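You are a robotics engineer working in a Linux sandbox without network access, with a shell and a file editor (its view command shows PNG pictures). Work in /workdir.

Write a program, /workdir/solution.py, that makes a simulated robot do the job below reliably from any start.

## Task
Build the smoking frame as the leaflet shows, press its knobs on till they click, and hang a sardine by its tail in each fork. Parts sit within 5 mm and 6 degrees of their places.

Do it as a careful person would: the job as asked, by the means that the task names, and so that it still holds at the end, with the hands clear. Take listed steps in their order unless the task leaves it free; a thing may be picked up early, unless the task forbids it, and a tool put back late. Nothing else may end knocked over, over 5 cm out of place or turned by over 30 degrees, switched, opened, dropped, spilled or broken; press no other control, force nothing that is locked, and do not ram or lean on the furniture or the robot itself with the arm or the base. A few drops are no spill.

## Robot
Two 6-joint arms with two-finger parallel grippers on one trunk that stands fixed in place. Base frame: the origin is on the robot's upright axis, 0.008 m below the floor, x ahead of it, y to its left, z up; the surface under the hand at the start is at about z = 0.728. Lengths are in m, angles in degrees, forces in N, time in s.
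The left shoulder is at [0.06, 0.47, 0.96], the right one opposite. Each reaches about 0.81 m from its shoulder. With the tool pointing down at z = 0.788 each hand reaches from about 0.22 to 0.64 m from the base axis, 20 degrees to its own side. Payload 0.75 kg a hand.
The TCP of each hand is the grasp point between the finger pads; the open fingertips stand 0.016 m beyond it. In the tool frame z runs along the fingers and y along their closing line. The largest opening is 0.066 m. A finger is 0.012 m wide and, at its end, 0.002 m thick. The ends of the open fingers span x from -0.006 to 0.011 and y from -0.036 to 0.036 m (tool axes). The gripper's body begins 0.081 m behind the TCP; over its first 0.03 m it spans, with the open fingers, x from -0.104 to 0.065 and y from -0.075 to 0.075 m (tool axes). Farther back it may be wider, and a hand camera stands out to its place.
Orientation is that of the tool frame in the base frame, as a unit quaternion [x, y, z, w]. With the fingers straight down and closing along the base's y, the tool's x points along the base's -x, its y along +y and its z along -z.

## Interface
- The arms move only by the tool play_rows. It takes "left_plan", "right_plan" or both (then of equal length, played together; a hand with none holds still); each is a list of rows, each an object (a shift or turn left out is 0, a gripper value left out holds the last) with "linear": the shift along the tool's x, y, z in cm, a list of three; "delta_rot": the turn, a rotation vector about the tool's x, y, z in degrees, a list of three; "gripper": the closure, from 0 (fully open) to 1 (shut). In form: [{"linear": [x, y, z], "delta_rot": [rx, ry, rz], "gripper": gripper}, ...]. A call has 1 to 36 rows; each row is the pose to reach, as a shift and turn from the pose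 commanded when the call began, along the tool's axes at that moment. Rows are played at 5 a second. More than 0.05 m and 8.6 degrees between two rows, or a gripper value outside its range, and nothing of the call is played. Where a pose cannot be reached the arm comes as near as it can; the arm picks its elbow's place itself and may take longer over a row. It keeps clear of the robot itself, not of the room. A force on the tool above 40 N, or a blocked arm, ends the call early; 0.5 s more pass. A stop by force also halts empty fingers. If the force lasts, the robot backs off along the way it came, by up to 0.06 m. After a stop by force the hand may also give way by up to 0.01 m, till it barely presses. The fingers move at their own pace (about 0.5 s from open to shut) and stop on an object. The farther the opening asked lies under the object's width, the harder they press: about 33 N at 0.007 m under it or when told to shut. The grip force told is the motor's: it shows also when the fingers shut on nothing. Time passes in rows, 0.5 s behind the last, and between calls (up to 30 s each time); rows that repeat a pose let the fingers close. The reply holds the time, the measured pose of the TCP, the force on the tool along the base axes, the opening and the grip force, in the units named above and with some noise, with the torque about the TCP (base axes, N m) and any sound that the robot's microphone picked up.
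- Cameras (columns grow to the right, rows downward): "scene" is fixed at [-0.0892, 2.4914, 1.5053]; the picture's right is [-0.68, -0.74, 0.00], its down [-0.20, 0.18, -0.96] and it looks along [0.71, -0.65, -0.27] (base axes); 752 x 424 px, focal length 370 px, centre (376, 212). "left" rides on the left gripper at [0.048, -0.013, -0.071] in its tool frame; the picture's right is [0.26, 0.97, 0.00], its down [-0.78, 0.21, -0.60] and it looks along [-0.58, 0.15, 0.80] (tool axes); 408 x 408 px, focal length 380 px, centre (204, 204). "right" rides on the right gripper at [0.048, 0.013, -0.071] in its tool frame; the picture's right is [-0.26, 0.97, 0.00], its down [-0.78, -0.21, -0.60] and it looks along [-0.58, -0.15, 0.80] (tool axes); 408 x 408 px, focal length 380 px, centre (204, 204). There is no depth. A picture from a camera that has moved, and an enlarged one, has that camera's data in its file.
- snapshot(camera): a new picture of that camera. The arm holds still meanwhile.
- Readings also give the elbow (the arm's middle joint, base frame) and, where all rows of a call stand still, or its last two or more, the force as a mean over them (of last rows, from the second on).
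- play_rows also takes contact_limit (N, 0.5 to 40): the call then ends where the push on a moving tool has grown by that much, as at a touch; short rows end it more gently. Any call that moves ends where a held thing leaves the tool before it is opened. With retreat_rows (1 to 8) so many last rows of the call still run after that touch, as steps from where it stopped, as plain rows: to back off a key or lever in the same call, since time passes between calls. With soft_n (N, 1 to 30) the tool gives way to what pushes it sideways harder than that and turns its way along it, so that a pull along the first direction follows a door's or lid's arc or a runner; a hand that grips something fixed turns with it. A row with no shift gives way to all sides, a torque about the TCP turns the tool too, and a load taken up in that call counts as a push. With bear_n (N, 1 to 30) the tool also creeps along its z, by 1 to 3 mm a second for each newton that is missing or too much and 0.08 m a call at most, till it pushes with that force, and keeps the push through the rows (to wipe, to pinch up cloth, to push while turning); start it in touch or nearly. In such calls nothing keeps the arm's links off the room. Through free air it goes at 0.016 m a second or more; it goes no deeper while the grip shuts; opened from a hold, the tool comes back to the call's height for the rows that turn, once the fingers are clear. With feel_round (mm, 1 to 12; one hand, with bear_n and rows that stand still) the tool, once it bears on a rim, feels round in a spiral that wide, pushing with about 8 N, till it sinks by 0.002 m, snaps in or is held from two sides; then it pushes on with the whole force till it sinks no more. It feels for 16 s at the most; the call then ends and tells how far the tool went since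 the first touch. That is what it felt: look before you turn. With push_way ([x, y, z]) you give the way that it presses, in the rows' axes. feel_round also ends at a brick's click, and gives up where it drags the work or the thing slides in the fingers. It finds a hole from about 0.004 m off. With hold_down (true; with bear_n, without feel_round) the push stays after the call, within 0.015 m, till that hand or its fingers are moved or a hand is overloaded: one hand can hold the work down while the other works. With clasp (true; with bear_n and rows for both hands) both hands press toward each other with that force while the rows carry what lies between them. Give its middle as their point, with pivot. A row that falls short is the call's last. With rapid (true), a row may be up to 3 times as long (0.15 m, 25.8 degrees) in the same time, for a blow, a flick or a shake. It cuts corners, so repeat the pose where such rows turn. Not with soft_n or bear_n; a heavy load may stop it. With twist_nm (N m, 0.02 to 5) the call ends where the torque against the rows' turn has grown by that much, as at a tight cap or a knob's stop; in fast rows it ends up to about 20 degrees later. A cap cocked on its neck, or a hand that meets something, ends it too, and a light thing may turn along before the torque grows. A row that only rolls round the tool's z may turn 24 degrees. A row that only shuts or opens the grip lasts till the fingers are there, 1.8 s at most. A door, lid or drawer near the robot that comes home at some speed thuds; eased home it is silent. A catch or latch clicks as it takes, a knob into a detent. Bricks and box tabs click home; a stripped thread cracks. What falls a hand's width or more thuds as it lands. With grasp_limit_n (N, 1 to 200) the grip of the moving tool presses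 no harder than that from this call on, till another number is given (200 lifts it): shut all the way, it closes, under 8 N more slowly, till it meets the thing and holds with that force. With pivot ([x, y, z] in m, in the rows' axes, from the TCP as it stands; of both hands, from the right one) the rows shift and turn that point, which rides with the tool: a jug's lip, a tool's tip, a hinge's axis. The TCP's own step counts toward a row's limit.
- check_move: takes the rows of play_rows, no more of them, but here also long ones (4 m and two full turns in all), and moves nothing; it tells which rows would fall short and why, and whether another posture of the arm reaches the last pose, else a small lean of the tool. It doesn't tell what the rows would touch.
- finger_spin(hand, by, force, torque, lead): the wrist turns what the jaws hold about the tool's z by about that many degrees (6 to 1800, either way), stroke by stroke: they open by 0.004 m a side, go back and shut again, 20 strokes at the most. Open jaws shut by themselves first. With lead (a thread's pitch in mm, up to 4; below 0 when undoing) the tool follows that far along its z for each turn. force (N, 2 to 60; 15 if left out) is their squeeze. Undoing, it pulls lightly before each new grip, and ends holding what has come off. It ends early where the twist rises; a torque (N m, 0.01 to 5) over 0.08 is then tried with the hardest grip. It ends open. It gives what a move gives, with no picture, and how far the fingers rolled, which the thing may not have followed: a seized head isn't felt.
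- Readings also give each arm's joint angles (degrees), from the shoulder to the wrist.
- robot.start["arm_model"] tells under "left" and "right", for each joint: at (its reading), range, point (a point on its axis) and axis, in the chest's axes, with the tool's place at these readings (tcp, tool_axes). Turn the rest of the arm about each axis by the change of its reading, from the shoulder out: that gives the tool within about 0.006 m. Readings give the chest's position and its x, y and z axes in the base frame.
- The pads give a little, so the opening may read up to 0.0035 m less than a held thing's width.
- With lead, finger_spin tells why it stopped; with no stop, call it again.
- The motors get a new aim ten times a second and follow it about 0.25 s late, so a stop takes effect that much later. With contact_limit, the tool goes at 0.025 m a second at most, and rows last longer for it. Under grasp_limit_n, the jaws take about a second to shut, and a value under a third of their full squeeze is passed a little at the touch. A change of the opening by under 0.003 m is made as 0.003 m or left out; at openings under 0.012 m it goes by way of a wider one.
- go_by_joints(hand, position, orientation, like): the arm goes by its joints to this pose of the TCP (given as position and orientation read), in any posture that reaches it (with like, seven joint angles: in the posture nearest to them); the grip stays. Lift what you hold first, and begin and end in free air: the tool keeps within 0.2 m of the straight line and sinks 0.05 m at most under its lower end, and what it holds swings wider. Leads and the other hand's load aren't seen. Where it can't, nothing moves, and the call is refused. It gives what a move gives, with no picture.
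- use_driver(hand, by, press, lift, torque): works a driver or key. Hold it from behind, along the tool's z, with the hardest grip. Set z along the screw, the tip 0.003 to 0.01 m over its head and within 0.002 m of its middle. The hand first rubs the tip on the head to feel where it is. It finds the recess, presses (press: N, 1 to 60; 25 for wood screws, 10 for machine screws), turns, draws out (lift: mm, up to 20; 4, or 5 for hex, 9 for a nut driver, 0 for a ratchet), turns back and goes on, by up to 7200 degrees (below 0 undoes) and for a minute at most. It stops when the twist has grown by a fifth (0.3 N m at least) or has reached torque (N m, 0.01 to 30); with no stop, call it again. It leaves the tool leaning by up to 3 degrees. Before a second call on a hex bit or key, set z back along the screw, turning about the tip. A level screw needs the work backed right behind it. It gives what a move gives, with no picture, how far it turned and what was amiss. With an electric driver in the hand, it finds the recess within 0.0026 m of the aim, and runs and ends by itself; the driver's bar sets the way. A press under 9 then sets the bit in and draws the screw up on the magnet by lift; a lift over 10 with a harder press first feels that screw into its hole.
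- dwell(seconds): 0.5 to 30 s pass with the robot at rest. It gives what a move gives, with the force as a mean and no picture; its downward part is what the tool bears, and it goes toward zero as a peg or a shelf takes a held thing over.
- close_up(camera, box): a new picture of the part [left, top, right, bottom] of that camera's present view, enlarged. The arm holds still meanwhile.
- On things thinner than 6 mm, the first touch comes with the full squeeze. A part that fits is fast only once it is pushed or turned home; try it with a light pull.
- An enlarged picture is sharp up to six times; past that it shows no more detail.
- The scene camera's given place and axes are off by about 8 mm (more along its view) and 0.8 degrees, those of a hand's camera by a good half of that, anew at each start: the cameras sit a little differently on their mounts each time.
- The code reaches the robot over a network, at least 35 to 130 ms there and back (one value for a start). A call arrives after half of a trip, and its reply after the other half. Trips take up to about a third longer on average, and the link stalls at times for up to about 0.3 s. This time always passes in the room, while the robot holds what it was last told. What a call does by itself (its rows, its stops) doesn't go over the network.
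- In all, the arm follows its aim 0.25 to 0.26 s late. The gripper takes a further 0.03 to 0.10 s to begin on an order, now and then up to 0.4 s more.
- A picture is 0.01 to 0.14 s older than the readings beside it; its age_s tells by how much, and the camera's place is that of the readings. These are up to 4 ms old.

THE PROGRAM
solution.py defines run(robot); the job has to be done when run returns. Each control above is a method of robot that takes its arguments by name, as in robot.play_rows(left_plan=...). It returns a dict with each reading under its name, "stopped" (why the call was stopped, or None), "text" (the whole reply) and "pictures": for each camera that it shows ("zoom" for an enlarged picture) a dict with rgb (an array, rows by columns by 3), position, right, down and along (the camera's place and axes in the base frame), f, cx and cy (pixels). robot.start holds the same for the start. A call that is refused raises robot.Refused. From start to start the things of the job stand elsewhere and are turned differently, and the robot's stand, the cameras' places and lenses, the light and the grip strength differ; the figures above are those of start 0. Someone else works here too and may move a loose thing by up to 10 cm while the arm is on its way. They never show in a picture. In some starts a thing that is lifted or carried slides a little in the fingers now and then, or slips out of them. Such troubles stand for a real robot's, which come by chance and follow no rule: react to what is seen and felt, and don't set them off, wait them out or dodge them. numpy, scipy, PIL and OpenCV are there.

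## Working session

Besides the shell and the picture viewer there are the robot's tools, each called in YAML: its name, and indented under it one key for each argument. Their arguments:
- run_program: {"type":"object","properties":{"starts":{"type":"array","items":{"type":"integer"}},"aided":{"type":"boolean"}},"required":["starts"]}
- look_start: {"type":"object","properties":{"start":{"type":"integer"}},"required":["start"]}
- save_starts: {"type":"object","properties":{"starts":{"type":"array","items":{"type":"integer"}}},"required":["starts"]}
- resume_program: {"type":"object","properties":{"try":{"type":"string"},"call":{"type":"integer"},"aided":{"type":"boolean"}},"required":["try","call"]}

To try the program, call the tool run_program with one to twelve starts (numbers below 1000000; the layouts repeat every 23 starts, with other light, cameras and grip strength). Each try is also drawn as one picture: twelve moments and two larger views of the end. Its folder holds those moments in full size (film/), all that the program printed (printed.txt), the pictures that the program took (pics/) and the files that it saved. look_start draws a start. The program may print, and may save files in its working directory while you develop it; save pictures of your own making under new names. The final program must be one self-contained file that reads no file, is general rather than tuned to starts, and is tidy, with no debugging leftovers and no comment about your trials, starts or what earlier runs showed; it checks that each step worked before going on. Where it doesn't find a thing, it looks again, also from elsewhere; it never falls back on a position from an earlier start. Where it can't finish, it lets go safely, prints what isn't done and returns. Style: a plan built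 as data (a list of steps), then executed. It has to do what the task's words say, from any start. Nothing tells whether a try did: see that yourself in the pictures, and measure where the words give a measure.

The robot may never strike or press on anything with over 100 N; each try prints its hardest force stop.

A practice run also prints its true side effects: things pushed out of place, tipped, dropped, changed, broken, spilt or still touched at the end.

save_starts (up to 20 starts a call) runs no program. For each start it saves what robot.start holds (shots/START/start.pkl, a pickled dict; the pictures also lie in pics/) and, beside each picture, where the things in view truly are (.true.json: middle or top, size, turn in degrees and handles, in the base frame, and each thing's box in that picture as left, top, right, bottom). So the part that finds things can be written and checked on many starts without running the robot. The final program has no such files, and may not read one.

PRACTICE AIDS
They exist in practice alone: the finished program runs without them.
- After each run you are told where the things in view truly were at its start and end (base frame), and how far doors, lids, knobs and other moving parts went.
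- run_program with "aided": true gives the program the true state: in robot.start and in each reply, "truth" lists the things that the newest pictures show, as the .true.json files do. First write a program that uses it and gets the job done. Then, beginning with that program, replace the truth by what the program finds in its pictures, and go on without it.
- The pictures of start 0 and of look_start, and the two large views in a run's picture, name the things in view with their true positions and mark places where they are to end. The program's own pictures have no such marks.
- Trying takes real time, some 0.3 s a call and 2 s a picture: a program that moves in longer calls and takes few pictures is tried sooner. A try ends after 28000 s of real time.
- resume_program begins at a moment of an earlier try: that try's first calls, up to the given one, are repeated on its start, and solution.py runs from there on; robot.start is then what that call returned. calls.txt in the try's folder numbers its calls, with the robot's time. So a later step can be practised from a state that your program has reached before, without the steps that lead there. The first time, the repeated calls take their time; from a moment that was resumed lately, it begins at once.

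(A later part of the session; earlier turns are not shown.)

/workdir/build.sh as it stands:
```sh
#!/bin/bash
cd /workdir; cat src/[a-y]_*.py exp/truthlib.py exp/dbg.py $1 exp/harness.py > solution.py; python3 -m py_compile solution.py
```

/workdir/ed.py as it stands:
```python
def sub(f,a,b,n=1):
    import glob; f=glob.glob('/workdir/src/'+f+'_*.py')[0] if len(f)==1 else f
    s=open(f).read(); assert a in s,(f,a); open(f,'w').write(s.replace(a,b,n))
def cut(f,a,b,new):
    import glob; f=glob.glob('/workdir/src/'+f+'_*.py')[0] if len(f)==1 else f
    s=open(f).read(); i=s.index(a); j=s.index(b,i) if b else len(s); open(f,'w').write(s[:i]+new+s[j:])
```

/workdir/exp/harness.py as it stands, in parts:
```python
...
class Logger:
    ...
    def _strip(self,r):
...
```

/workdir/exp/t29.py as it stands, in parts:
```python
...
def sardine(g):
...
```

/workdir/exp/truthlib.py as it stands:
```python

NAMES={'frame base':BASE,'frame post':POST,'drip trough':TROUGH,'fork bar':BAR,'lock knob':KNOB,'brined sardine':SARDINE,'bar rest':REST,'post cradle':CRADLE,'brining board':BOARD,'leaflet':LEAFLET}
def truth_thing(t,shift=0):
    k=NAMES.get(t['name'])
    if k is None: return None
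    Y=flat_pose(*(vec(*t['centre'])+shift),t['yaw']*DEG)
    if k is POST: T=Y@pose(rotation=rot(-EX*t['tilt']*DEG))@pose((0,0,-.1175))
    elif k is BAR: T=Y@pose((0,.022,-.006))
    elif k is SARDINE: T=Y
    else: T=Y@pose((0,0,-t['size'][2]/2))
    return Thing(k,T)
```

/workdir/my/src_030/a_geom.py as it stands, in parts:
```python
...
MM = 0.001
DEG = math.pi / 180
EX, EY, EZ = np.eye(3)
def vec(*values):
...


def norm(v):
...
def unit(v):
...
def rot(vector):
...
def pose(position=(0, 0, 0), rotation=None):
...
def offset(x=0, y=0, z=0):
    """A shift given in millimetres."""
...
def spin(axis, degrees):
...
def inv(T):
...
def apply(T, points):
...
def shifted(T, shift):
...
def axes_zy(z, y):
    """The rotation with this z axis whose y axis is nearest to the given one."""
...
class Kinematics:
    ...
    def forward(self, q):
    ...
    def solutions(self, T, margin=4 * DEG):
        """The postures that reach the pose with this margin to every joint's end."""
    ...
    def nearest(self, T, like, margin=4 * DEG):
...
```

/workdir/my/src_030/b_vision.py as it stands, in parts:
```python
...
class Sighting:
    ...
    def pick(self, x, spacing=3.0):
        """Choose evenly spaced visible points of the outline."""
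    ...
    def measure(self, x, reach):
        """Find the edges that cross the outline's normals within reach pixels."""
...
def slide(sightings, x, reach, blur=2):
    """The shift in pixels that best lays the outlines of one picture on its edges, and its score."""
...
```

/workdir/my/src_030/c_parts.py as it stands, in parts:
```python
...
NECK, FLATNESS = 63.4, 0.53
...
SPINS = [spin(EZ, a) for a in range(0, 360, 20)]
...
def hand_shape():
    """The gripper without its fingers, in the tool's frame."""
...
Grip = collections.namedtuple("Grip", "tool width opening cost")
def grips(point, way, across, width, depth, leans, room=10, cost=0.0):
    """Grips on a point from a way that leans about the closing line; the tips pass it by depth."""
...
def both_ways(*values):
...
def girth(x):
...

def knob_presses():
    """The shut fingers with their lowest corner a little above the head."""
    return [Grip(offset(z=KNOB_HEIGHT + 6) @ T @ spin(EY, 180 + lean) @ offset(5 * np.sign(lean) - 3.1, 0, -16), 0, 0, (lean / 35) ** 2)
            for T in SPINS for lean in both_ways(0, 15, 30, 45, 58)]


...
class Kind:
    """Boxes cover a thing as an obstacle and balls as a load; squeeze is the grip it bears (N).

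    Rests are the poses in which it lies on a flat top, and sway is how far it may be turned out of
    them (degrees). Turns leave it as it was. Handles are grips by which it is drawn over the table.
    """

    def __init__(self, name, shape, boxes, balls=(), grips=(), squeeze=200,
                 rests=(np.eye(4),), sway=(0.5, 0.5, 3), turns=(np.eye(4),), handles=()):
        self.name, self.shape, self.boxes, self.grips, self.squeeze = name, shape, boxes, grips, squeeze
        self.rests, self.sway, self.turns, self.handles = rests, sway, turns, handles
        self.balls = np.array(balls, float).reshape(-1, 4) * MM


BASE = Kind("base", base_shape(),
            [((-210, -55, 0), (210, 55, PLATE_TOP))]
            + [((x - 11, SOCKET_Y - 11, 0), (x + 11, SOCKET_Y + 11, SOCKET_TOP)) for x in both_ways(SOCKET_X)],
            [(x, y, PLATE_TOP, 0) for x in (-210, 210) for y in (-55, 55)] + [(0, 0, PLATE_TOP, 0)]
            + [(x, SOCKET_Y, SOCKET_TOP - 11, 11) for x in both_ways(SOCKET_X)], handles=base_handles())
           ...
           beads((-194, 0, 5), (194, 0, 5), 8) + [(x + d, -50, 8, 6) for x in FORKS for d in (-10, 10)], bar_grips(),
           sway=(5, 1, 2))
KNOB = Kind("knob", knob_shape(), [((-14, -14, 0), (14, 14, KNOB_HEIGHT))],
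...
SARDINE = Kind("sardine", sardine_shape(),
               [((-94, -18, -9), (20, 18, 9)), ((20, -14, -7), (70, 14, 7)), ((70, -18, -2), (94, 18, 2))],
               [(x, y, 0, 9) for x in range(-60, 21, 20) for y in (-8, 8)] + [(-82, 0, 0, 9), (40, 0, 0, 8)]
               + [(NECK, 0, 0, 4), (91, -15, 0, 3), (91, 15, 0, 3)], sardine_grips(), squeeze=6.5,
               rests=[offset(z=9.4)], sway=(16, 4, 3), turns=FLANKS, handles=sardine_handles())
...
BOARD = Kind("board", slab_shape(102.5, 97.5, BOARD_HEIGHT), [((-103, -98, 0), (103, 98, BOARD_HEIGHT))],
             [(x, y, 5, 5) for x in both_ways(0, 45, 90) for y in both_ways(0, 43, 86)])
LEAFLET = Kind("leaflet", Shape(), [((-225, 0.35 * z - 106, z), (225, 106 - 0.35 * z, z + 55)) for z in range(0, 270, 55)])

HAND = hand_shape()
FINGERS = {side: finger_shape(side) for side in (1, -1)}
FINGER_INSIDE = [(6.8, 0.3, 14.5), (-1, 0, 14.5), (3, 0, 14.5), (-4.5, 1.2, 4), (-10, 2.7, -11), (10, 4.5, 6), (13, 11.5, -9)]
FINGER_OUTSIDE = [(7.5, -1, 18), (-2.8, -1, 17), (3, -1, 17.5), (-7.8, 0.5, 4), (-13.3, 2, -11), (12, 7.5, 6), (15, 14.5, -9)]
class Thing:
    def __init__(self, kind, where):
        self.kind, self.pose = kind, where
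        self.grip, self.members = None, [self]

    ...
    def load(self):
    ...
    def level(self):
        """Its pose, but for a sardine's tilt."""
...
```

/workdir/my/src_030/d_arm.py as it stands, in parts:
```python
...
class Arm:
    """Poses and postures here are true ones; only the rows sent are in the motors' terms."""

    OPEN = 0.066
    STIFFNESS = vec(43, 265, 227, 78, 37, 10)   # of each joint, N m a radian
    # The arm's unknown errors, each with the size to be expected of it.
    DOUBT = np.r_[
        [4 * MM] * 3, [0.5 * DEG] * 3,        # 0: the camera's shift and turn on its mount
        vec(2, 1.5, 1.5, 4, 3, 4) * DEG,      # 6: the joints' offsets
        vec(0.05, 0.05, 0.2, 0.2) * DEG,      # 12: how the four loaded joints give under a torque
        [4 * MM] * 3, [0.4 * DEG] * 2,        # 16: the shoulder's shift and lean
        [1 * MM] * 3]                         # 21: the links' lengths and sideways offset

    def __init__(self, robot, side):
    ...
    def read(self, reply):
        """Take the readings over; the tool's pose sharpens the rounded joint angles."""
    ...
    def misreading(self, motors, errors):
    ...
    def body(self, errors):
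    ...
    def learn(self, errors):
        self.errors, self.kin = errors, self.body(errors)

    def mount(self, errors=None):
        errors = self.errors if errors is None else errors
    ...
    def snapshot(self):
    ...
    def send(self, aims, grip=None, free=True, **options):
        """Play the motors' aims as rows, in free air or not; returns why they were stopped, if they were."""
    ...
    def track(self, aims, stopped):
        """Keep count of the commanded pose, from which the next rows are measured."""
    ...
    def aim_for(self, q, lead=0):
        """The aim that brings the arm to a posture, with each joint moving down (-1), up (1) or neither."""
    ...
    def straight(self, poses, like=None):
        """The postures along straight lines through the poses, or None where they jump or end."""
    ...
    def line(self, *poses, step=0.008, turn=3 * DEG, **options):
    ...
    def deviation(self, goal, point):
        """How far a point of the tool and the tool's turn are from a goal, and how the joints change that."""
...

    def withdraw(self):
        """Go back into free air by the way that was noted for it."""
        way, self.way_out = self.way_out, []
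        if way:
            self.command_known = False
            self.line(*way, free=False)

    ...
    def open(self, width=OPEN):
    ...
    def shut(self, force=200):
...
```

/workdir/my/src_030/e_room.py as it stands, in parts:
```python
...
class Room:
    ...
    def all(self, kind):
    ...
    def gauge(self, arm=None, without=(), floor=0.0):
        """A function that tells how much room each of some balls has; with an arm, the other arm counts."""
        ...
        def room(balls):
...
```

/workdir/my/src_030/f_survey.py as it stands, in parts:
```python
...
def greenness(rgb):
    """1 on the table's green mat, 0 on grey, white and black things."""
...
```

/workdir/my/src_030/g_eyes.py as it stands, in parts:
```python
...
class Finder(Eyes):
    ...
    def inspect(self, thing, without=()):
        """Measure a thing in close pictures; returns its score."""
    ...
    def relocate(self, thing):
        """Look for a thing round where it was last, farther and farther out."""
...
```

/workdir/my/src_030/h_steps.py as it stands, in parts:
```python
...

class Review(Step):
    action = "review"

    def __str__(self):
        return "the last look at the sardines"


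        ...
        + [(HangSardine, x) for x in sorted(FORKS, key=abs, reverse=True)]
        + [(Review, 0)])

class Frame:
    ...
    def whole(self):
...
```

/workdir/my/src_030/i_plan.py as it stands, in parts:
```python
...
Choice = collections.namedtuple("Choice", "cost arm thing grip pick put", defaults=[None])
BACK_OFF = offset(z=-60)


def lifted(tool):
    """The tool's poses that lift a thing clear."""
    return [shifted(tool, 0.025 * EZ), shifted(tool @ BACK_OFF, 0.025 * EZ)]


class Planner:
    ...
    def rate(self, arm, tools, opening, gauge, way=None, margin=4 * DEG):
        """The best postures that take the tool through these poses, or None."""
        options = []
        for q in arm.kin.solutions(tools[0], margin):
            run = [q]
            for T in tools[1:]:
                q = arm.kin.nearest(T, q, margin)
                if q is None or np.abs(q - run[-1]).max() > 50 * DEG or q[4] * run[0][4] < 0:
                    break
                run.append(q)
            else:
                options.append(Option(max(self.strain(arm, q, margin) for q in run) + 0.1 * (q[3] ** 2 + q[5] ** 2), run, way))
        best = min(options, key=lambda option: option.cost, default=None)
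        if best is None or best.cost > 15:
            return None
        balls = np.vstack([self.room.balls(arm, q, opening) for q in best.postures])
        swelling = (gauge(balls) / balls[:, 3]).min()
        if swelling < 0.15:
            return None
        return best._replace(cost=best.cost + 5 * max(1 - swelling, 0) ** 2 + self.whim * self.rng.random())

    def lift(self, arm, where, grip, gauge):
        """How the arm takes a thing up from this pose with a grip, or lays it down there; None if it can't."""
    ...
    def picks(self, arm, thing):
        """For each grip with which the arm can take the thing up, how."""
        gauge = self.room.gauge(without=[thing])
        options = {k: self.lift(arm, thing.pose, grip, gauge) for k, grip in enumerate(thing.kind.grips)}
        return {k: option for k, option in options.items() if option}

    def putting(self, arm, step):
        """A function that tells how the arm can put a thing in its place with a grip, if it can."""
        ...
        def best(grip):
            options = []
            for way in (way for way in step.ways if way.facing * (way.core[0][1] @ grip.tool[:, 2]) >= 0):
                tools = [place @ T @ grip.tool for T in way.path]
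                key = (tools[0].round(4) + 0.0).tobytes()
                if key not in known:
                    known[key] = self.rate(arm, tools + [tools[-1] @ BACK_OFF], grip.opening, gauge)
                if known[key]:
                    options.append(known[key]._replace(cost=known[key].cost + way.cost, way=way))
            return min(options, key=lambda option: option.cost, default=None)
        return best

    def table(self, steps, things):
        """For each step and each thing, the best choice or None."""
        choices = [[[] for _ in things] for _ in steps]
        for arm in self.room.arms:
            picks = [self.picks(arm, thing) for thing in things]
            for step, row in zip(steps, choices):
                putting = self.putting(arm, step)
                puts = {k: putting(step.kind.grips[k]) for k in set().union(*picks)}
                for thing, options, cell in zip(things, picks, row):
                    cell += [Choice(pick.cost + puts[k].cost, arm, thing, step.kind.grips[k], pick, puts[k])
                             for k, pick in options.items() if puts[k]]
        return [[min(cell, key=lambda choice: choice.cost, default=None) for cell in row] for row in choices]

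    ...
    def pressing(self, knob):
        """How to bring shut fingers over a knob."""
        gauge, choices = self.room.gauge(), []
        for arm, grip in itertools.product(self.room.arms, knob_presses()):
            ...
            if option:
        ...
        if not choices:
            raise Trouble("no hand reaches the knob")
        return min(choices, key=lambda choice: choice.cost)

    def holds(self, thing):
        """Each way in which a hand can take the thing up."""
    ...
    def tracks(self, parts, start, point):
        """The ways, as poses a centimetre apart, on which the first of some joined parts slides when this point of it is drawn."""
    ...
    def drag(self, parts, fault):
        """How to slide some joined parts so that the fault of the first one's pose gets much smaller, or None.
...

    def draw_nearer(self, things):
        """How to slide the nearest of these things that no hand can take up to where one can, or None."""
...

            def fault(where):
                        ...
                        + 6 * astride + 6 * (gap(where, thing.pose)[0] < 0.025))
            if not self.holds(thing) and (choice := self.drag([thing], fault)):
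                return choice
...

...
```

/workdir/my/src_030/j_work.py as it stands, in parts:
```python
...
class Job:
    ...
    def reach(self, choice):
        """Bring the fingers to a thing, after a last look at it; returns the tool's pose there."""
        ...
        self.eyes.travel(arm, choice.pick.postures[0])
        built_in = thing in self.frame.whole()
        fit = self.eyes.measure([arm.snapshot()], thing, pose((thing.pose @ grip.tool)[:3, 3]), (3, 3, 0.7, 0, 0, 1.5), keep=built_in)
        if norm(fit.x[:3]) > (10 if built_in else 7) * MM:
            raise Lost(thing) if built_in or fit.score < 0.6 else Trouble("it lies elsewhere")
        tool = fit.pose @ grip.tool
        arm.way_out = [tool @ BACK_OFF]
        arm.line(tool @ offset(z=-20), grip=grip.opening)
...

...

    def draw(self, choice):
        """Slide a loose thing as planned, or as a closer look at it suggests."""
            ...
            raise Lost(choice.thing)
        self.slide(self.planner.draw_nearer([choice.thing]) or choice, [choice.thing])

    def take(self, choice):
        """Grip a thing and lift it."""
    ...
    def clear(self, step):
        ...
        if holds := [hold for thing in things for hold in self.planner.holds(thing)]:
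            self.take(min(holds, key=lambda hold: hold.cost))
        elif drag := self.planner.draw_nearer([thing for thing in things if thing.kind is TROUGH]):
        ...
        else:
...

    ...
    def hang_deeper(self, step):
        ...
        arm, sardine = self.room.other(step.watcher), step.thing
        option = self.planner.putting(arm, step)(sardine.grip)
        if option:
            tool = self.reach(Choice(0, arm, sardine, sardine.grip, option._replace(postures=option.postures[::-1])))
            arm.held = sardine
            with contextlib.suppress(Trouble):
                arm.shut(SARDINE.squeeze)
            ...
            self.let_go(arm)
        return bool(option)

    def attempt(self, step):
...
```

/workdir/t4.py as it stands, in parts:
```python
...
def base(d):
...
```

```bash
cd /workdir && sed -n '/def forward/,$p' src/a_geom.py; sed -n '1,/^class Finder/p' src/g_eyes.py; grep -n "try 1 call" runs/030_start16/out.txt | tail -3;  grep -n "try 1 call" runs/030_start15/out.txt | tail -1; ls runs/030_start16; tail -3 runs/030_start16/calls.txt | cut -c1-100
```

```text
    def forward(self, q):
        return self.chain(q)[0]

    def jacobian(self, q):
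        T, points, axes = self.chain(q)
        return np.hstack([np.cross(axes, T[:3, 3] - points), axes]).T

    def solutions(self, T, margin=4 * DEG):
        """The postures that reach the pose with this margin to every joint's end."""
        w = (T[:3, 3] - T[:3, 2] * self.hand - self.shoulder) @ self.stand
        out = math.sqrt(max(w[0] ** 2 + w[1] ** 2 - self.aside ** 2, 0))
        bend = (out ** 2 + w[2] ** 2 - self.upper ** 2 - self.fore ** 2) / (2 * self.upper * self.fore)
        if abs(bend) > math.cos(10 * DEG + 2 * margin):
            return []
        bend = math.acos(bend)
        waist = math.atan2(w[1], w[0]) - math.atan2(self.aside, out)
        lean = math.atan2(out, w[2]) - math.atan2(self.fore * math.sin(bend), self.upper + self.fore * math.cos(bend))
        R = (self.stand @ rot(EZ * waist) @ rot(EY * (lean + bend))).T @ T[:3, :3]
        found = []
        for flip in (1, -1):
            q = vec(self.sign * waist, lean - self.crank, bend + self.crank,
                    self.sign * math.atan2(flip * R[1, 2], flip * R[0, 2]),
                    flip * math.acos(min(1.0, max(-1.0, R[2, 2]))),
                    self.sign * math.atan2(flip * R[2, 1], -flip * R[2, 0]))
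            if self.slack(q) >= margin:
                found.append(q)
        return found

    def nearest(self, T, like, margin=4 * DEG):
        return min(self.solutions(T, margin), key=lambda q: np.abs(q - like).sum(), default=None)

    def slack(self, q):
        return min((q - self.limits[:, 0]).min(), (self.limits[:, 1] - q).min())


class Eyes(Lookout):
    """Close looks at things that are known roughly."""

    def screens(self, arm, without=()):
        """The shapes, with their poses, that may hide something from this arm's camera."""
        other = self.room.other(arm)
        fingers = [(FINGERS[side], other.tool @ pose((0, side * other.width / 2, 0))) for side in FINGERS]
        things = [(t.kind.shape, t.pose) for t in self.room.things if t not in without and t.kind.shape.solids]
        return [(HAND, other.tool)] + fingers + things

    def stands(self, arm, subjects, spots, rises, used):
        """Two postures, other than the used ones, from which the camera sees the spots from ways well apart."""
        middles = np.array([spot.mean(0) for spot in spots])
        probes, owners = [], []
        for thing, spot in itertools.product(subjects, spots):
            points = apply(thing.pose, thing.kind.shape.outline(apply(inv(thing.pose), arm.kin.shoulder))[0])
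            points = points[norm(points - spot.mean(0)) < 0.6 * norm(spot - spot.mean(0)).max()]
            if len(points):
                probes.append(self.rng.choice(points, 20))
                owners += [thing] * 20
        probes, target, other = np.vstack(probes), middles.mean(0), self.room.other(arm)
        screens = [(shape, inv(T), np.array([T is not thing.pose for thing in owners])) for shape, T in self.screens(arm)]
        links = self.room.balls(other, other.q, other.width)[len(Room.GRIPPER):]

        def merit(camera):
            eye = camera[:3, 3]
            hidden = ~arm.lens.shows(apply(inv(camera), probes))
            hidden |= (cdist(np.linspace(eye, target, 20), links[:, :3]) < links[:, 3] + 0.01).any()
            for shape, T, foreign in screens:
                hidden |= shape.hides(apply(T, eye), apply(T, probes), MM) & foreign
            hidden = hidden.reshape(-1, 20).mean(1)
            framed = arm.lens.shows(apply(inv(camera), np.vstack(spots))).mean()
            rise = np.arcsin(unit(eye - middles)[:, 2]) / DEG
            astray = np.abs(rise - np.clip(rise, *rises)).max() / 15
            return 2 * framed - 3 * (hidden.mean() + hidden.max()) - 2 * norm(eye - middles).max() - astray

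        far = max(0.55, norm(target - arm.kin.shoulder) - 0.3)
        postures = [arm.q] * int(arm.steady(arm.q)) + self.viewpoints(arm, target, (0.2, far), rises[1], rises[0], 120)
        if not postures:
            raise Trouble(f"the {arm.side} arm has nowhere to look from")
        cameras, postures = np.array([arm.kin.forward(q) @ arm.mount() for q in postures]), np.array(postures)
        merits = np.array([merit(camera) for camera in cameras])
        for picture in used:
            merits -= 0.5 * np.exp(-(norm(cameras[:, :3, 3] - picture.camera[:3, 3]) / 0.08) ** 2)
        ways = unit(cameras[:, :3, 3] - middles[:, None])
        apart = np.sqrt(np.clip(1 - (ways @ ways.transpose(0, 2, 1)) ** 2, 0, 0.75)).min(0)
        first = merits - 0.25 * np.abs(postures - arm.q).max(1)
        pairs = first[:, None] + merits + 4 * apart - 0.25 * cdist(postures, postures, "chebyshev")
        return list(postures[list(np.unravel_index(pairs.argmax(), pairs.shape))])

    def photograph(self, arm, subjects, spots, rises, used=()):
        """A close picture of each spot from each of two new stands."""
        for attempt in range(3):
            pictures = []
            try:
                for q in self.stands(arm, subjects, spots, rises, used):
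                    if np.abs(q - arm.q).max() > DEG:
                        self.travel(arm, q)
                    pictures += [arm.close_up(spot) for spot in spots]
                return pictures
            except Trouble:
                if attempt == 2:
                    raise

    def measure(self, pictures, thing, frame, sigma, least=0.45, keep=False):
        """Fit a thing to pictures, within about sigma in a frame, and update its pose unless that is to be kept."""
        screens = self.screens(pictures[0].arm, thing.members)
        fit = Fit(thing.kind.shape, pictures, thing.pose, frame, sigma, screens)
        if fit.score < 0.6:
            wide = Fit(thing.kind.shape, pictures, thing.pose, frame, np.minimum(5 * vec(*sigma), 20), screens)
            fit = wide if wide.score > max(fit.score + 0.1, 0.45) else fit
        if fit.score < least:
            raise Lost(thing)
        if not keep:
            thing.pose = fit.pose
        return fit


class Finder(Eyes):
274:the sardine at +87 mm along the frame try 1 call 653
296:the sardine at +87 mm along the frame try 1 call 705
338:the sardine at +29 mm along the frame try 1 call 788
325:the sardine at +29 mm along the frame try 1 call 737
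calls.txt
film
film.png
imgs.pkl
log.pkl
out.txt
pics
printed.txt
solution.py
813 1882.2 s go_by_joints
814 1883.3 s go_by_joints
815 1887.9 s play_rows
```

```bash
cd /workdir && cat > /tmp/e.py <<'E'
from ed import *
sub('d','''        self.errors, self.kin = errors, self.body(errors)
''','''        self.errors, self.kin = errors, self.body(errors)
        self.kin.limits = self.nominal.limits + self.misreading(self.STRETCHED, errors)[:, None]
''')
sub('d','''    OPEN = 0.066
''','''    OPEN = 0.066
    STRETCHED = vec(0, 70, 40, 0, 20, 0) * DEG
''')
E
PYTHONPATH=. python3 /tmp/e.py
cat > exp/res.py <<'E'

import pickle as _pk
def resumed(robot,run,call):
    log=_pk.load(open(f'/workdir/runs/{run}/log.pkl','rb'))
    now=robot.start;robot.start=_pk.load(open(f'/workdir/shots/{run.split("start")[1]}/start.pkl','rb'))
    robot.log[0]['reply']=robot._strip(robot.start)
    J=Job(robot);R=J.room;KN={k.name:k for k in NAMES.values()}
    S=[e['kw'] for e in log if e['name']=='note' and 'state' in e['kw'] and e['n']<=call][-1]
    R.things=[Thing(KN[n],T) for n,T,g in S['state']];R.mat,R.unknown,R.table=S['mat'],S['unknown'],S['table']
    for t,(n,T,g) in zip(R.things,S['state']): t.grip=g and Grip(*g)
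    for s,k in zip(J.frame.steps,S['steps']):
        if k is not None: s.thing=R.things[k];s.watcher=min(R.arms,key=lambda a:norm(a.kin.shoulder-s.thing.middle))
    for s in J.frame.steps:
        if s.kind and not s.thing: break
        s.done=True
    J.frame.base=R.all(BASE)[0]
    for s in J.frame.steps:
        if s.thing:
            x=apply(inv(J.frame.base.pose),s.thing.middle)[0]/MM;o=min([o for o in J.frame.steps if o.kind is s.kind],key=lambda o:abs(o.x-x));s.x,o.x=o.x,s.x
    for a in R.arms:
        d=dict(S['arms'][a.side]);a.learn(d.pop('errors'));h=d.pop('held');a.__dict__.update(d);a.held=None if h is None else R.things[h];a.read(now)
    J.eyes.daylight=S.get('daylight') or np.median(np.concatenate([p.rgb.max(2)[greenness(p.smooth) > 0.99] for p in [a.lens for a in R.arms]]))
    J.eyes.survey=lambda:J.frame.base
    return J
def truly(robot,near,word='sardine'):
    r=next(e['reply'] for e in robot.log[::-1] if e['reply'] and e['reply'].get('truth') and e['reply'].get('pictures'));t=r['truth']; t=t if isinstance(t,list) else [x for v in t.values() for x in v]
    x=min([x for x in t if word in x['name']],key=lambda x:norm(x['centre']-near),default=None)
    return x and (x['centre'],x['yaw'],x.get('tilt'))
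E
cat > exp/e11.py <<'E'
def hook(J,fish,x,d,lean,force,far):
    R,P,E=J.room,J.planner,J.eyes;robot=E.robot
    arm=min(R.arms,key=lambda a:norm(a.kin.shoulder-fish.middle))
    c=fish.point(x,0,0);out=unit((c-arm.kin.shoulder)*(1,1,0))
    ring=np.array([fish.point(x,girth(x)*math.cos(a),girth(x)*FLATNESS*math.sin(a)) for a in np.linspace(0,6.28,72)])
    n=unit(EZ*math.cos(d*DEG)+out*math.sin(d*DEG));touch=ring[(ring@n).argmax()]
    T=pose(touch,axes_zy(out*math.sin(lean*DEG)-EZ*math.cos(lean*DEG),np.cross(EZ,out)))@offset(-8.2,0,-16)
    q=arm.kin.nearest(T,arm.q,-2*DEG);print('HOOK',x,d,lean,force,touch,norm((touch-arm.kin.shoulder)[:2]),None if q is None else (q/DEG).round(1),arm.kin.limits[1]/DEG)
    hover=shifted(T,8*MM*EZ)
    o=P.rate(arm,[hover@BACK_OFF,hover],0,R.gauge(without=[fish]),margin=0*DEG)
    above=J.reach(Choice(0,arm,fish,Grip(inv(fish.pose)@hover,0,0,0),o))
    T=shifted(above,-8*MM*EZ);arm.line(T,step=.003,free=False);arm.snapshot()
    point=vec(8.2,0,16)*MM
    for k in range(far//10+1):
        G=shifted(T,-out*k*.01);q=arm.kin.nearest(G,arm.q,-2*DEG)
        miss,Jm=arm.deviation(G,point)
        aim=arm.aim_for(q,np.sign(q-arm.q) if k else -np.sign(Jm[2]))-force*Jm[2]/arm.STIFFNESS
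        aim[1]=min(aim[1],69.9*DEG)
        s=arm.send(list(np.linspace(arm.aim,aim,5)[1:]),free=False)
        print('  k',k,(arm.deviation(G,point)[0][:3]/MM).round(1),arm.force,s)
        if k%2==0: arm.snapshot();print('     ',robot.n,truly(robot,fish.middle),truly(robot,fish.middle,'board'))
    arm.way_out=[shifted(arm.tool,.02*EZ),shifted(arm.tool,.02*EZ)@BACK_OFF];arm.withdraw()
    E.relocate(fish);E.inspect(fish);print('NOW',truly(robot,fish.middle),truly(robot,fish.middle,'board'))
def run(robot):
    r,c=('030_start15',737) if robot.start['time_s']<1760 else ('030_start16',788)
    J=resumed(robot,r,c)
    fish=[t for t in J.room.all(SARDINE) if t not in J.frame.whole()][0]
    J.eyes.inspect(fish);print(truly(robot,fish.middle),truly(robot,fish.middle,'board'))
    hook(J,fish,-20,12 if c==737 else -10,40,3,50)
    hook(J,fish,-20,0,35,3,40)
E
./build.sh "exp/res.py exp/e11.py"; sed -n '737p' runs/030_start15/calls.txt; sed -n '788p' runs/030_start16/calls.txt
```

```text
737 1697.9 s close_up
788 1822.0 s close_up
```

resume_program:
  try: "030_start15"
  call: 737
  aided: true

```text
start 15: the program ran to its end; ended at 1875 s after 77 calls; force stops 0; side effects: none; picture: runs/031_start15/film.png
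truly, at the start (base frame, m): frame base middle [0.532, -0.014, 0.737], turned -83.0 degrees; frame post middle [0.285, 0.334, 0.736], turned 6.0 degrees; drip trough middle [0.412, 0.073, 0.731], turned -87.0 degrees; frame post middle [0.324, -0.399, 0.736], turned -171.0 degrees; drip trough middle [0.412, -0.129, 0.731], turned -95.0 degrees; fork bar middle [0.312, -0.02, 0.738], turned -87.0 degrees; brined sardine middle [0.404, 0.338, 0.738], turned 94.0 degrees; brined sardine middle [0.492, 0.339, 0.738], turned 88.0 degrees; brined sardine middle [0.603, 0.351, 0.73], turned 91.0 degrees; brined sardine middle [0.467, -0.359, 0.738], turned -84.0 degrees; brined sardine middle [0.533, -0.356, 0.738], turned -89.0 degrees; brined sardine middle [0.748, -0.313, 0.728], turned 116.0 degrees; lock knob middle [0.349, 0.241, 0.734], turned -95.0 degrees; lock knob middle [0.381, -0.273, 0.734], turned -119.0 degrees; brining board middle [0.533, -0.354, 0.724], turned -87.0 degrees; post cradle middle [0.321, -0.386, 0.728], turned -81.0 degrees
truly, at the end (base frame, m): frame base middle [0.489, -0.012, 0.737], turned -96.0 degrees; frame post middle [0.538, 0.174, 0.844], turned 134.0 degrees; drip trough middle [0.486, 0.074, 0.739], turned -96.0 degrees; frame post middle [0.5, -0.204, 0.844], turned 9.0 degrees; drip trough middle [0.472, -0.095, 0.739], turned -96.0 degrees; fork bar middle [0.496, -0.013, 0.942], turned -96.0 degrees; brined sardine middle [0.515, 0.073, 0.873], turned -4.0 degrees; brined sardine middle [0.52, 0.131, 0.873], turned -4.0 degrees; brined sardine middle [0.506, 0.016, 0.873], turned -39.0 degrees; brined sardine middle [0.491, -0.158, 0.873], turned -12.0 degrees; brined sardine middle [0.497, -0.1, 0.873], turned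 -7.0 degrees; brined sardine middle [0.702, -0.322, 0.728], turned 117.0 degrees; lock knob middle [0.536, 0.174, 0.961], turned -26.0 degrees; lock knob middle [0.499, -0.204, 0.961], turned 167.0 degrees; brining board middle [0.533, -0.354, 0.724], turned -87.0 degrees; bar rest middle [0.333, -0.019, 0.726], turned -87.0 degrees
```

resume_program:
  try: "030_start16"
  call: 788
  aided: true

```text
start 16: the program ran to its end; ended at 1918 s after 41 calls; force stops 0; side effects: none; picture: runs/032_start16/film.png
truly, at the start (base frame, m): frame base middle [0.545, -0.012, 0.729], turned -85.0 degrees; frame post middle [0.279, 0.288, 0.728], turned 7.0 degrees; drip trough middle [0.407, 0.051, 0.723], turned -72.0 degrees; frame post middle [0.361, -0.431, 0.728], turned -179.0 degrees; drip trough middle [0.439, -0.141, 0.723], turned -79.0 degrees; fork bar middle [0.319, -0.043, 0.73], turned -84.0 degrees; brined sardine middle [0.434, 0.316, 0.73], turned 100.0 degrees; brined sardine middle [0.5, 0.325, 0.73], turned 95.0 degrees; brined sardine middle [0.578, 0.36, 0.73], turned 115.0 degrees; brined sardine middle [0.593, -0.381, 0.73], turned -78.0 degrees; brined sardine middle [0.658, -0.371, 0.73], turned -83.0 degrees; brined sardine middle [0.772, -0.397, 0.727], turned 79.0 degrees; lock knob middle [0.362, 0.234, 0.726], turned 68.0 degrees; lock knob middle [0.408, -0.295, 0.726], turned -102.0 degrees; bar rest middle [0.339, -0.041, 0.718], turned -84.0 degrees; post cradle middle [0.36, -0.418, 0.72], turned -89.0 degrees
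truly, at the end (base frame, m): frame base middle [0.501, -0.01, 0.729], turned -98.0 degrees; frame post middle [0.559, 0.174, 0.836], turned 130.0 degrees; drip trough middle [0.503, 0.078, 0.731], turned -98.0 degrees; frame post middle [0.503, -0.202, 0.836], turned 8.0 degrees; drip trough middle [0.48, -0.094, 0.731], turned -98.0 degrees; fork bar middle [0.508, -0.011, 0.934], turned -98.0 degrees; brined sardine middle [0.53, 0.073, 0.865], turned 156.0 degrees; brined sardine middle [0.538, 0.131, 0.865], turned -172.0 degrees; brined sardine middle [0.521, 0.016, 0.865], turned 136.0 degrees; brined sardine middle [0.497, -0.156, 0.865], turned -177.0 degrees; brined sardine middle [0.501, -0.098, 0.865], turned -161.0 degrees; brined sardine middle [0.785, -0.397, 0.72], turned 95.0 degrees; lock knob middle [0.557, 0.174, 0.953], turned 133.0 degrees; lock knob middle [0.502, -0.202, 0.953], turned -161.0 degrees; brining board middle [0.651, -0.369, 0.716], turned -83.0 degrees; bar rest middle [0.339, -0.041, 0.718], turned -84.0 degrees
Traceback (most recent call last):
  File "solution.py", line 2985, in run
    try: _run(L)
         ~~~~^^^
  File "solution.py", line 2957, in run
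    hook(J,fish,-20,0,35,3,40)
    ~~~~^^^^^^^^^^^^^^^^^^^^^^
  File "solution.py", line 2938, in hook
    above=J.reach(Choice(0,arm,fish,Grip(inv(fish.pose)@hover,0,0,0),o))
  File "solution.py", line 2507, in reach
    self.eyes.travel(arm, choice.pick.postures[0])
                          ^^^^^^^^^^^^^^^^^^^^
AttributeError: 'NoneType' object has no attribute 'postures'
```

```bash
cd /workdir; cut -c1-170 runs/031_start15/out.txt | grep -v "^    sardine"; echo; cut -c1-170 runs/032_start16/out.txt | grep -v "^    sardine" | head -24
```

```text
     inspected 0.79 [ 0.7437 -0.3159  0.7253] [ 0.7 -1.  -1.3] [-1.0072 -0.9656]
([0.748, -0.313, 0.728], 116.0, 1) ([0.533, -0.354, 0.724], -87.0, 0)
HOOK -20 12 40 3 [ 0.7581 -0.3311  0.7344] 0.712224459814965 [11.3 68.1 43.2 -0.3 28.3  0.2] [-104.009   69.991]
    fit 11 sardine [-0.7 -1.1  0.5 -0.  -0.   0.5] 0.76
    settle 5 0.63
    settle 1 0.63
  k 0 [-0.2  0.5  1. ] [5.4 1.9 6.5] None
      23 ([0.747, -0.313, 0.727], 116.0, 1) ([0.533, -0.354, 0.724], -87.0, 0)
  k 1 [ 1.2  1.  -0. ] [10.4  2.2 -0.7] None
  k 2 [ 1.7  0.1 -0.1] [ 8.1  1.8 -0.5] None
      26 ([0.727, -0.316, 0.727], 116.0, 1) ([0.533, -0.354, 0.724], -87.0, 0)
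  k 3 [ 1.6 -0.4 -0.2] [8.6 2.4 0.3] None
  k 4 [0.5 0.2 0. ] [8.5 1.9 0.2] None
      29 ([0.71, -0.32, 0.728], 116.0, 1) ([0.533, -0.354, 0.724], -87.0, 0)
  k 5 [ 1.4  1.  -0.3] [7.5 2.3 0.7] None
  sweep 5 42
     inspected 0.78 [ 0.6965 -0.3248  0.724 ] [ 0.   0.2 -0.7] [-1.1528 -1.5763]
NOW ([0.7, -0.323, 0.728], 116.0, 1) ([0.533, -0.354, 0.724], -87.0, 0)
HOOK -20 0 35 3 [ 0.7055 -0.3428  0.7337] 0.6582989346620775 [11.2 57.3 63.9 -0.1 23.6 -0.1] [-104.009   69.991]
    fit 47 sardine [-0.5 -1.7  1.1 -0.  -0.   0.2] 0.75
    settle 1 0.68
    settle 1 0.69
  k 0 [0.8 0.1 0.2] [0.1 0.2 5.7] None
      55 ([0.7, -0.323, 0.727], 116.0, 2) ([0.533, -0.354, 0.724], -87.0, 0)
  k 1 [1.1 2.6 0.3] [7.4 1.8 0.4] None
  k 2 [ 5.9 -0.1  9.6] [ 7.9  1.4 -4. ] None
      58 ([0.702, -0.322, 0.728], 117.0, 1) ([0.533, -0.354, 0.724], -87.0, 0)
  k 3 [6.2 0.8 9.4] [ 7.   1.7 -4. ] None
  k 4 [6.  0.5 9.5] [ 6.4  1.5 -3.3] None
      61 ([0.702, -0.322, 0.728], 117.0, 1) ([0.533, -0.354, 0.724], -87.0, 0)
  sweep 5 73
     inspected 0.8 [ 0.699  -0.3241  0.7251] [ 0.5  0.  -0.4] [-0.9425  0.6317]
NOW ([0.702, -0.322, 0.728], 117.0, 1) ([0.533, -0.354, 0.724], -87.0, 0)

     inspected 0.57 [ 0.7689 -0.402   0.7226] [ 7.   0.6 -4.2] [-3.936  -0.8156]
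([0.783, -0.397, 0.72], 95.0, 1) ([0.658, -0.37, 0.716], -81.0, 0)
HOOK -20 -10 40 3 [ 0.7641 -0.4219  0.7326] 0.7056819789528469 [ 4.  66.9 46.9  0.  26.2 -0. ] [-103.8012   70.1988]
    fit 10 sardine [-2.6  3.7 -0.6  0.   0.  -0.6] 0.72
    settle 2 0.79
    settle 0 0.83
  k 0 [ 7.2 -0.7 11.6] [0.9 0.3 0.8] None
      18 ([0.783, -0.397, 0.72], 95.0, 1) ([0.658, -0.37, 0.716], -81.0, 0)
  k 1 [6.9 0.1 9.4] [ 7.9  2.  -4.1] None
  k 2 [ 5.6  1.4 10.2] [ 8.   1.4 -3.2] None
      21 ([0.785, -0.397, 0.72], 95.0, 1) ([0.651, -0.369, 0.716], -83.0, 0)
  k 3 [6.1 1.6 9.4] [ 8.2  0.9 -3.7] None
  k 4 [ 6.  -0.1  9. ] [ 8.  -0.3 -4. ] None
      24 ([0.785, -0.397, 0.72], 95.0, 1) ([0.651, -0.369, 0.716], -83.0, 0)
  k 5 [6.2 1.  8.5] [ 7.3  1.  -3.5] None
  sweep 5 37
     inspected 0.73 [ 0.7743 -0.4029  0.7189] [-0.  -0.4 -0.1] [-1.692   0.6866]
NOW ([0.785, -0.397, 0.72], 95.0, 1) ([0.651, -0.369, 0.716], -83.0, 0)
HOOK -20 0 35 3 [ 0.7764 -0.4227  0.7287] 0.7178561891843757 None [-103.8012   70.1988]
Traceback (most recent call last):
  File "solution.py", line 2985, in run
    try: _run(L)
         ~~~~^^^
  File "solution.py", line 2957, in run
```

```bash
cd /workdir && for r in runs/029_* runs/030_*; do awk -v r=$r '/slide .* sardine/{s=$0} /shut/{if(s){print substr(r,6), s, "=>", $0; s=""}}' $r/out.txt; done | sed 's/  */ /g; s/\[[^]]*\] call [0-9]*//' | cut -c1-120
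```

```text
029_start0 slide right sardine 2.3 [54. -1. 10.] [14.8988 6.5835]  => shut 16.0
029_start0 slide right sardine 4.8 [56. -2. 12.] [-41.4908 -8.0724]  => shut 9.6
029_start10 slide right sardine 3.8 [-70. -2. 11.] [0. 7.549]  => shut 26.8
029_start10 slide left sardine 3.6 [57. 1. 9.] [29.8748 -4.9879]  => shut 16.9
029_start10 slide left sardine 4.9 [44. 5. 10.] [-41.2636 -0.8122]  => shut 18.6
029_start10 slide right sardine 5.6 [51. -4. 12.] [-52.3819 0.8639]  => shut 10.3
029_start15 slide left sardine 3.3 [50. 9. 13.] [ 34.5087 -20.637 ]  => shut 18.2
029_start15 slide left sardine 3.5 [52. 9. 12.] [ 44.9562 -18.7725]  => shut 19.0
029_start15 slide left sardine 5.4 [49. 11. 15.] [ 33.3028 -28.1161]  => shut 0.0
029_start15 slide right sardine 11.1 [39. 8. 13.] [-44.3229 8.2419]  => shut 9.1
029_start16 slide right sardine 2.5 [50. -4. 8.] [30.694 1.5133]  => shut 19.2
029_start16 slide right sardine 10.0 [-58. 12. 10.] [-60.4436 -17.4681]  => shut 0.0
029_start17 slide left sardine 2.9 [49. -2. 12.] [-14.8953 -6.6969]  => shut 14.7
029_start17 slide right sardine 5.7 [-71. -6. 12.] [-50.9419 10.608 ]  => shut 27.0
029_start2 slide right sardine 7.4 [-61. 10. 11.] [-48.8815 -18.2785]  => shut 18.8
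029_start3 slide left sardine 2.8 [50. 5. 11.] [29.2946 -4.7266]  => shut 19.3
029_start3 slide right sardine 12.2 [-57. -9. 14.] [ 30.7796 -13.3068]  => shut 28.2
030_start15 slide left sardine 3.8 [-72. 5. 14.] [-12.3665 19.5346]  => shut 27.0
030_start15 slide right sardine 11.2 [38. 5. 21.] [-28.552 17.6469]  => shut 0.0
030_start16 slide right sardine 2.4 [-29. -2. 12.] [ 0.8407 -8.9192]  => shut 34.9
030_start2 slide right sardine 4.9 [-67. 8. 9.] [-38.932 -30.588]  => shut 16.8
030_start2 slide right sardine 1.4 [-27. 2. 7.] [-15.9218 -17.8001]  => shut 33.3
030_start4 slide right sardine 3.3 [-68. 4. 11.] [-39.203 -8.5804]  => shut 27.2
030_start4 slide left sardine 3.3 [-21. -1. 12.] [13.9684 7.3797]  => shut 34.4
030_start8 slide left sardine 2.4 [-29. 2. 12.] [0.3579 8.336 ]  => shut 34.5
```

```bash
cd /workdir && cat > /tmp/e.py <<'E'
from ed import *
# tilted picks
sub('c','''    them (degrees). Turns leave it as it was. Handles are grips by which it is drawn over the table.
''','''    them (degrees). Turns leave it as it was. Handles are grips by which it is drawn over the table.
    Rolls are the angles through which the fingers may turn it about its length as they shut.
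''')
sub('c','''turns=(np.eye(4),), handles=()):''','''turns=(np.eye(4),), handles=(), rolls=(0,)):''')
sub('c','''self.rests, self.sway, self.turns, self.handles = rests, sway, turns, handles''','''self.rests, self.sway, self.turns, self.handles, self.rolls = rests, sway, turns, handles, rolls''')
sub('c','''           sway=(5, 1, 2))''','''           sway=(5, 1, 2), rolls=both_ways(0, 7, 14))''')
sub('i','''        gauge = self.room.gauge(without=[thing])
        options = {k: self.lift(arm, thing.pose, grip, gauge) for k, grip in enumerate(thing.kind.grips)}
        return {k: option for k, option in options.items() if option}
''','''        gauge, options = self.room.gauge(without=[thing]), []
        for roll, (k, grip) in itertools.product(thing.kind.rolls, enumerate(thing.kind.grips)):
            if option := self.lift(arm, thing.pose @ spin(EX, roll), grip, gauge):
                options.append((k, option._replace(cost=option.cost + abs(roll) / 5)))
        return dict(sorted(options, key=lambda pair: -pair[1].cost))
''')
sub('j','''        built_in = thing in self.frame.whole()
        fit = self.eyes.measure([arm.snapshot()], thing, pose((thing.pose @ grip.tool)[:3, 3]), (3, 3, 0.7, 0, 0, 1.5), keep=built_in)
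''','''        built_in = thing in self.frame.whole()
        local = inv(thing.pose) @ arm.kin.forward(choice.pick.postures[0]) @ inv(BACK_OFF)
        fit = self.eyes.measure([arm.snapshot()], thing, pose((thing.pose @ local)[:3, 3]), (3, 3, 0.7, 0, 0, 1.5), keep=built_in)
''')
sub('j','''        tool = fit.pose @ grip.tool
        arm.way_out''','''        tool = arm.kin.within_reach(fit.pose @ local)
        arm.way_out''')
sub('a','''    def slack(self, q):''','''    def within_reach(self, T):
        """The pose, brought nearer to the shoulder by a few millimetres if it has to be."""
        poses = [shifted(T, k * MM * unit((self.shoulder - T[:3, 3]) * (1, 1, 0))) for k in range(7)]
        return next((T for T in poses if self.solutions(T, 0)), T)

    def slack(self, q):''')
sub('j','''        option = self.planner.putting(arm, step)(sardine.grip)
        if option:
            tool = self.reach(Choice(0, arm, sardine, sardine.grip, option._replace(postures=option.postures[::-1])))
''','''        option = self.planner.putting(arm, step)(sardine.grip)
        approach = option and arm.straight([sardine.pose @ sardine.grip.tool @ BACK_OFF], option.postures[-1])
        if approach:
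            tool = self.reach(Choice(0, arm, sardine, sardine.grip, option._replace(postures=approach[-1:])))
''')
sub('j','''        return bool(option)
''','''        return bool(approach)
''')
# hooks
sub('d','''    def withdraw(self):''','''    def stroke(self, poses, point, force):
        """Go along these poses while a point of the tool bears down with a force."""
        aims, q = [self.aim], self.q
        for T in poses:
            before, q = q, self.kin.nearest(T, q, -3 * DEG)
            if q is None:
                break
            aim = self.aim_for(q, np.sign(q - before)) - force * self.deviation(T, point)[1][2] / self.STIFFNESS
            aims += list(np.linspace(aims[-1], np.clip(aim, *self.nominal.limits.T * 0.998), 5)[1:])
        self.send(aims, free=False)

    def withdraw(self):''')
sub('i','''    def draw_nearer(self, things):''','''    def hook(self, sardine):
        """How shut fingertips bear on the far slope of a sardine that lies across their way and draw it nearer, or None."""
        arm = min(self.room.arms, key=lambda arm: norm(arm.kin.shoulder - sardine.middle))
        out, across = unit((sardine.middle - arm.kin.shoulder) * (1, 1, 0)), sardine.level[:3, 1]
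        pull, hinge = -unit(out + across * np.sign(across @ out)), np.cross(EZ, out)
        shifts = [(track[-1] - track[0])[:3, 3] for track in self.tracks([sardine], sardine.pose, 0 * EZ) if len(track) < 9]
        shifts = [shift for shift in shifts if unit(shift) @ pull > 0.87]
        if abs(across @ out) < 0.65 or not shifts:
            return None
        shift, gauge, choices = max(shifts, key=pull.dot), self.room.gauge(without=[sardine]), []
        for x, slope, lean in itertools.product((-50, -20, 10, 30), (10, 17, 24, 31, 38), (35, 42, 45, 47)):
            skin = np.array([sardine.point(x, *T[:2, 0] * (1, FLATNESS) * girth(x)) for T in SPINS + list(SPINS @ spin(EZ, 10))])
            touch = skin[np.argmax(skin @ rot(hinge * slope * DEG) @ EZ)]
            tool = pose(touch + HOVER, axes_zy(rot(-hinge * lean * DEG) @ -EZ, hinge)) @ pose(-FINGERTIP)
            way = [shifted(tool, share * shift - HOVER) for share in np.linspace(0, 1, 8)]
            if option := self.rate(arm, [tool @ BACK_OFF, tool, way[-1]], 0, gauge, [inv(tool) @ T for T in way], 0.1 * DEG):
                cost = option.cost + 4 + abs(x + 20) / 20 + (24 / slope) ** 2
                choices.append(Choice(cost, arm, sardine, Grip(inv(sardine.pose) @ tool, 0, 0, 0), option))
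        return cheapest(choices)

    def shove(self, board):
        """How open fingertips push a board back toward its first place, or None if it is near enough or they can't."""
        choices, gauge, astray = [], self.room.gauge(), apply(inv(board.pose), board.home[:3, 3]) / MM
        for grip, arm in itertools.product(BOARD.handles if norm(astray) > 32 else (), self.room.arms):
            inward = -unit(grip.tool[:3, 3] * (1, 1, 0)).round()
            tool, distance = board.pose @ grip.tool, astray @ inward
            way = [board.pose @ offset(*inward * by) @ grip.tool for by in np.linspace(0, distance + 10, 8)]
            if distance > 15 and self.rate(arm, [tool @ BACK_OFF, tool], grip.opening, gauge):
                option = self.rate(arm, [tool @ BACK_OFF] + way, grip.opening, self.room.gauge(without=[board]), [inv(tool) @ T for T in way])
                choices.append(option and Choice(option.cost + grip.cost - distance, arm, board, grip, option))
        return cheapest(choices)

    def draw_nearer(self, things):''')
sub('i','''            if not self.holds(thing) and (choice := self.drag([thing], fault)):''','''            if not self.holds(thing) and (choice := cheapest([self.drag([thing], fault), thing.kind is SARDINE and self.hook(thing)])):''')
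sub('i','''BACK_OFF = offset(z=-60)

''','''BACK_OFF = offset(z=-60)
HOVER = 8 * MM * EZ


def cheapest(options):
    return min(filter(None, options), key=lambda option: option.cost, default=None)

''')
sub('i','''        best = min(options, key=lambda option: option.cost, default=None)
        if best is None''','''        best = cheapest(options)
        if best is None''')
sub('i','''            return min(options, key=lambda option: option.cost, default=None)
        return best''','''            return cheapest(options)
        return best''')
sub('i','''[[min(cell, key=lambda choice: choice.cost, default=None) for cell in row] for row in choices]''','''[[cheapest(cell) for cell in row] for row in choices]''')
sub('i','''        return min(choices, key=lambda choice: choice.cost)

    def holds''','''        return cheapest(choices)

    def holds''')
sub('j','''self.take(min(holds, key=lambda hold: hold.cost))''','''self.take(cheapest(holds))''')
sub('c','''HAND = hand_shape()
''','''HAND = hand_shape()
FINGERTIP = vec(8.2, 0, 16) * MM   # its corner on the camera's side
''')
sub('c','''def knob_presses():''','''def board_handles():
    """Beside the middle of an edge."""
    return [grip for k, half in enumerate((102.5, 97.5) * 2) for out, along, _ in [spin(EZ, 90 * k)[:3, :3].T]
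            for grip in grips(out * (half + 17) + 4.5 * EZ, -EZ, along, 0, 0, both_ways(0, 15, 30), room=25)]


def knob_presses():''')
sub('c','''for y in both_ways(0, 43, 86)])''','''for y in both_ways(0, 43, 86)], handles=board_handles())''')
sub('c','''        self.kind, self.pose = kind, where
''','''        self.kind, self.pose, self.home = kind, where, where
''')
sub('j','''    def draw(self, choice):''','''    def push(self, choice, force):
        """Move a thing over the table with the fingertips, which bear down with this force meanwhile."""
        arm, thing = choice.arm, choice.thing
        print('  slide PUSH', arm.side, thing.kind.name, round(choice.cost, 1), (choice.grip.tool[:3, 3] / MM).round(), (choice.pick.postures[1] / DEG).round(), 'call', self.eyes.robot.n)  # DEBUG
        tool = self.reach(choice)
        self.lost += [min(self.room.all(BOARD), key=lambda board: norm(board.middle - thing.middle), default=thing), thing]
        arm.stroke([tool @ T for T in choice.pick.way], FINGERTIP, force)
        thing.pose = shifted(thing.pose, (arm.tool - tool)[:3, 3] * (1, 1, 0))
        arm.way_out = lifted(arm.tool)
        arm.withdraw()

    def draw(self, choice):''')
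sub('j','''        self.slide(self.planner.draw_nearer([choice.thing]) or choice, [choice.thing])
''','''        choice = self.planner.draw_nearer([choice.thing]) or choice
        if choice.grip.width:
            self.slide(choice, [choice.thing])
        else:
            self.push(choice, 4)

    def tidy(self, step):
        """Push back a board that a sardine took along."""
        if step.tries < 7 and (choice := cheapest(map(self.planner.shove, self.room.all(BOARD)))):
            self.push(choice, 0)
        else:
            step.done = True
''')
sub('h','''class Review(Step):''','''class Tidy(Step):
    action = "tidy"

    def __str__(self):
        return "the return of the boards"


class Review(Step):''')
sub('h','''        + [(Review, 0)])''','''        + [(Tidy, 0), (Review, 0)])''')
E
PYTHONPATH=. python3 /tmp/e.py; cat exp/t55.py; python3 exp/t55.py 030_start15:737 030_start15 030_start16:788 030_start16 029_start3:760 029_start2:600
```

```text
exec(open('/workdir/exp/state.py').read())
for a in sys.argv[1:]:
    r,_,n=a.partition(':');J=job(r,int(n or 10**9));t0=time.time()
    for t in J.room.all(SARDINE):
        if t not in J.frame.whole(): print(a,t.pose[:3,3].round(3),round(yaw_of(t.pose)/DEG),say(J.planner.draw_nearer([t])),round(time.time()-t0,1))
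030_start15:737 [ 0.743 -0.315  0.727] 116 right sardine cost 8.8 at [30. -5. 30.] skew 77 lean/roll [-35.   0.] q [16. 69. 39. -3. 37.  5.] n 8 0.7
030_start15 [ 0.753 -0.319  0.725] 100 None 0.4
030_start16:788 [ 0.762 -0.403  0.727] 78 right sardine cost 7.0 at [-62.   8.   9.] skew -45 lean/roll [-41.  -8.] q [  -5.   63.   56. -136.  -31.  103.] n 10 0.7
030_start16 [ 0.769 -0.406  0.72 ] 91 None 0.4
029_start3:760 [ 0.752 -0.377  0.731] -74 right sardine cost 8.4 at [-21.   5.  34.] skew 82 lean/roll [-35.  -0.] q [10. 69. 37. -2. 39.  3.] n 8 0.5
029_start3:760 [0.323 0.019 0.732] 82 None 0.6
029_start2:600 [0.608 0.479 0.744] 88 None 0.1
029_start2:600 [0.297 0.116 0.736] -91 None 0.2
029_start2:600 [ 0.666 -0.27   0.737] 96 right sardine cost 6.8 at [-72.  11.  10.] skew -29 lean/roll [42. -0.] q [ 0. 61. 57. 49. 57. 84.] n 11 1.7
029_start2:600 [0.404 0.049 0.735] -85 None 1.8
```

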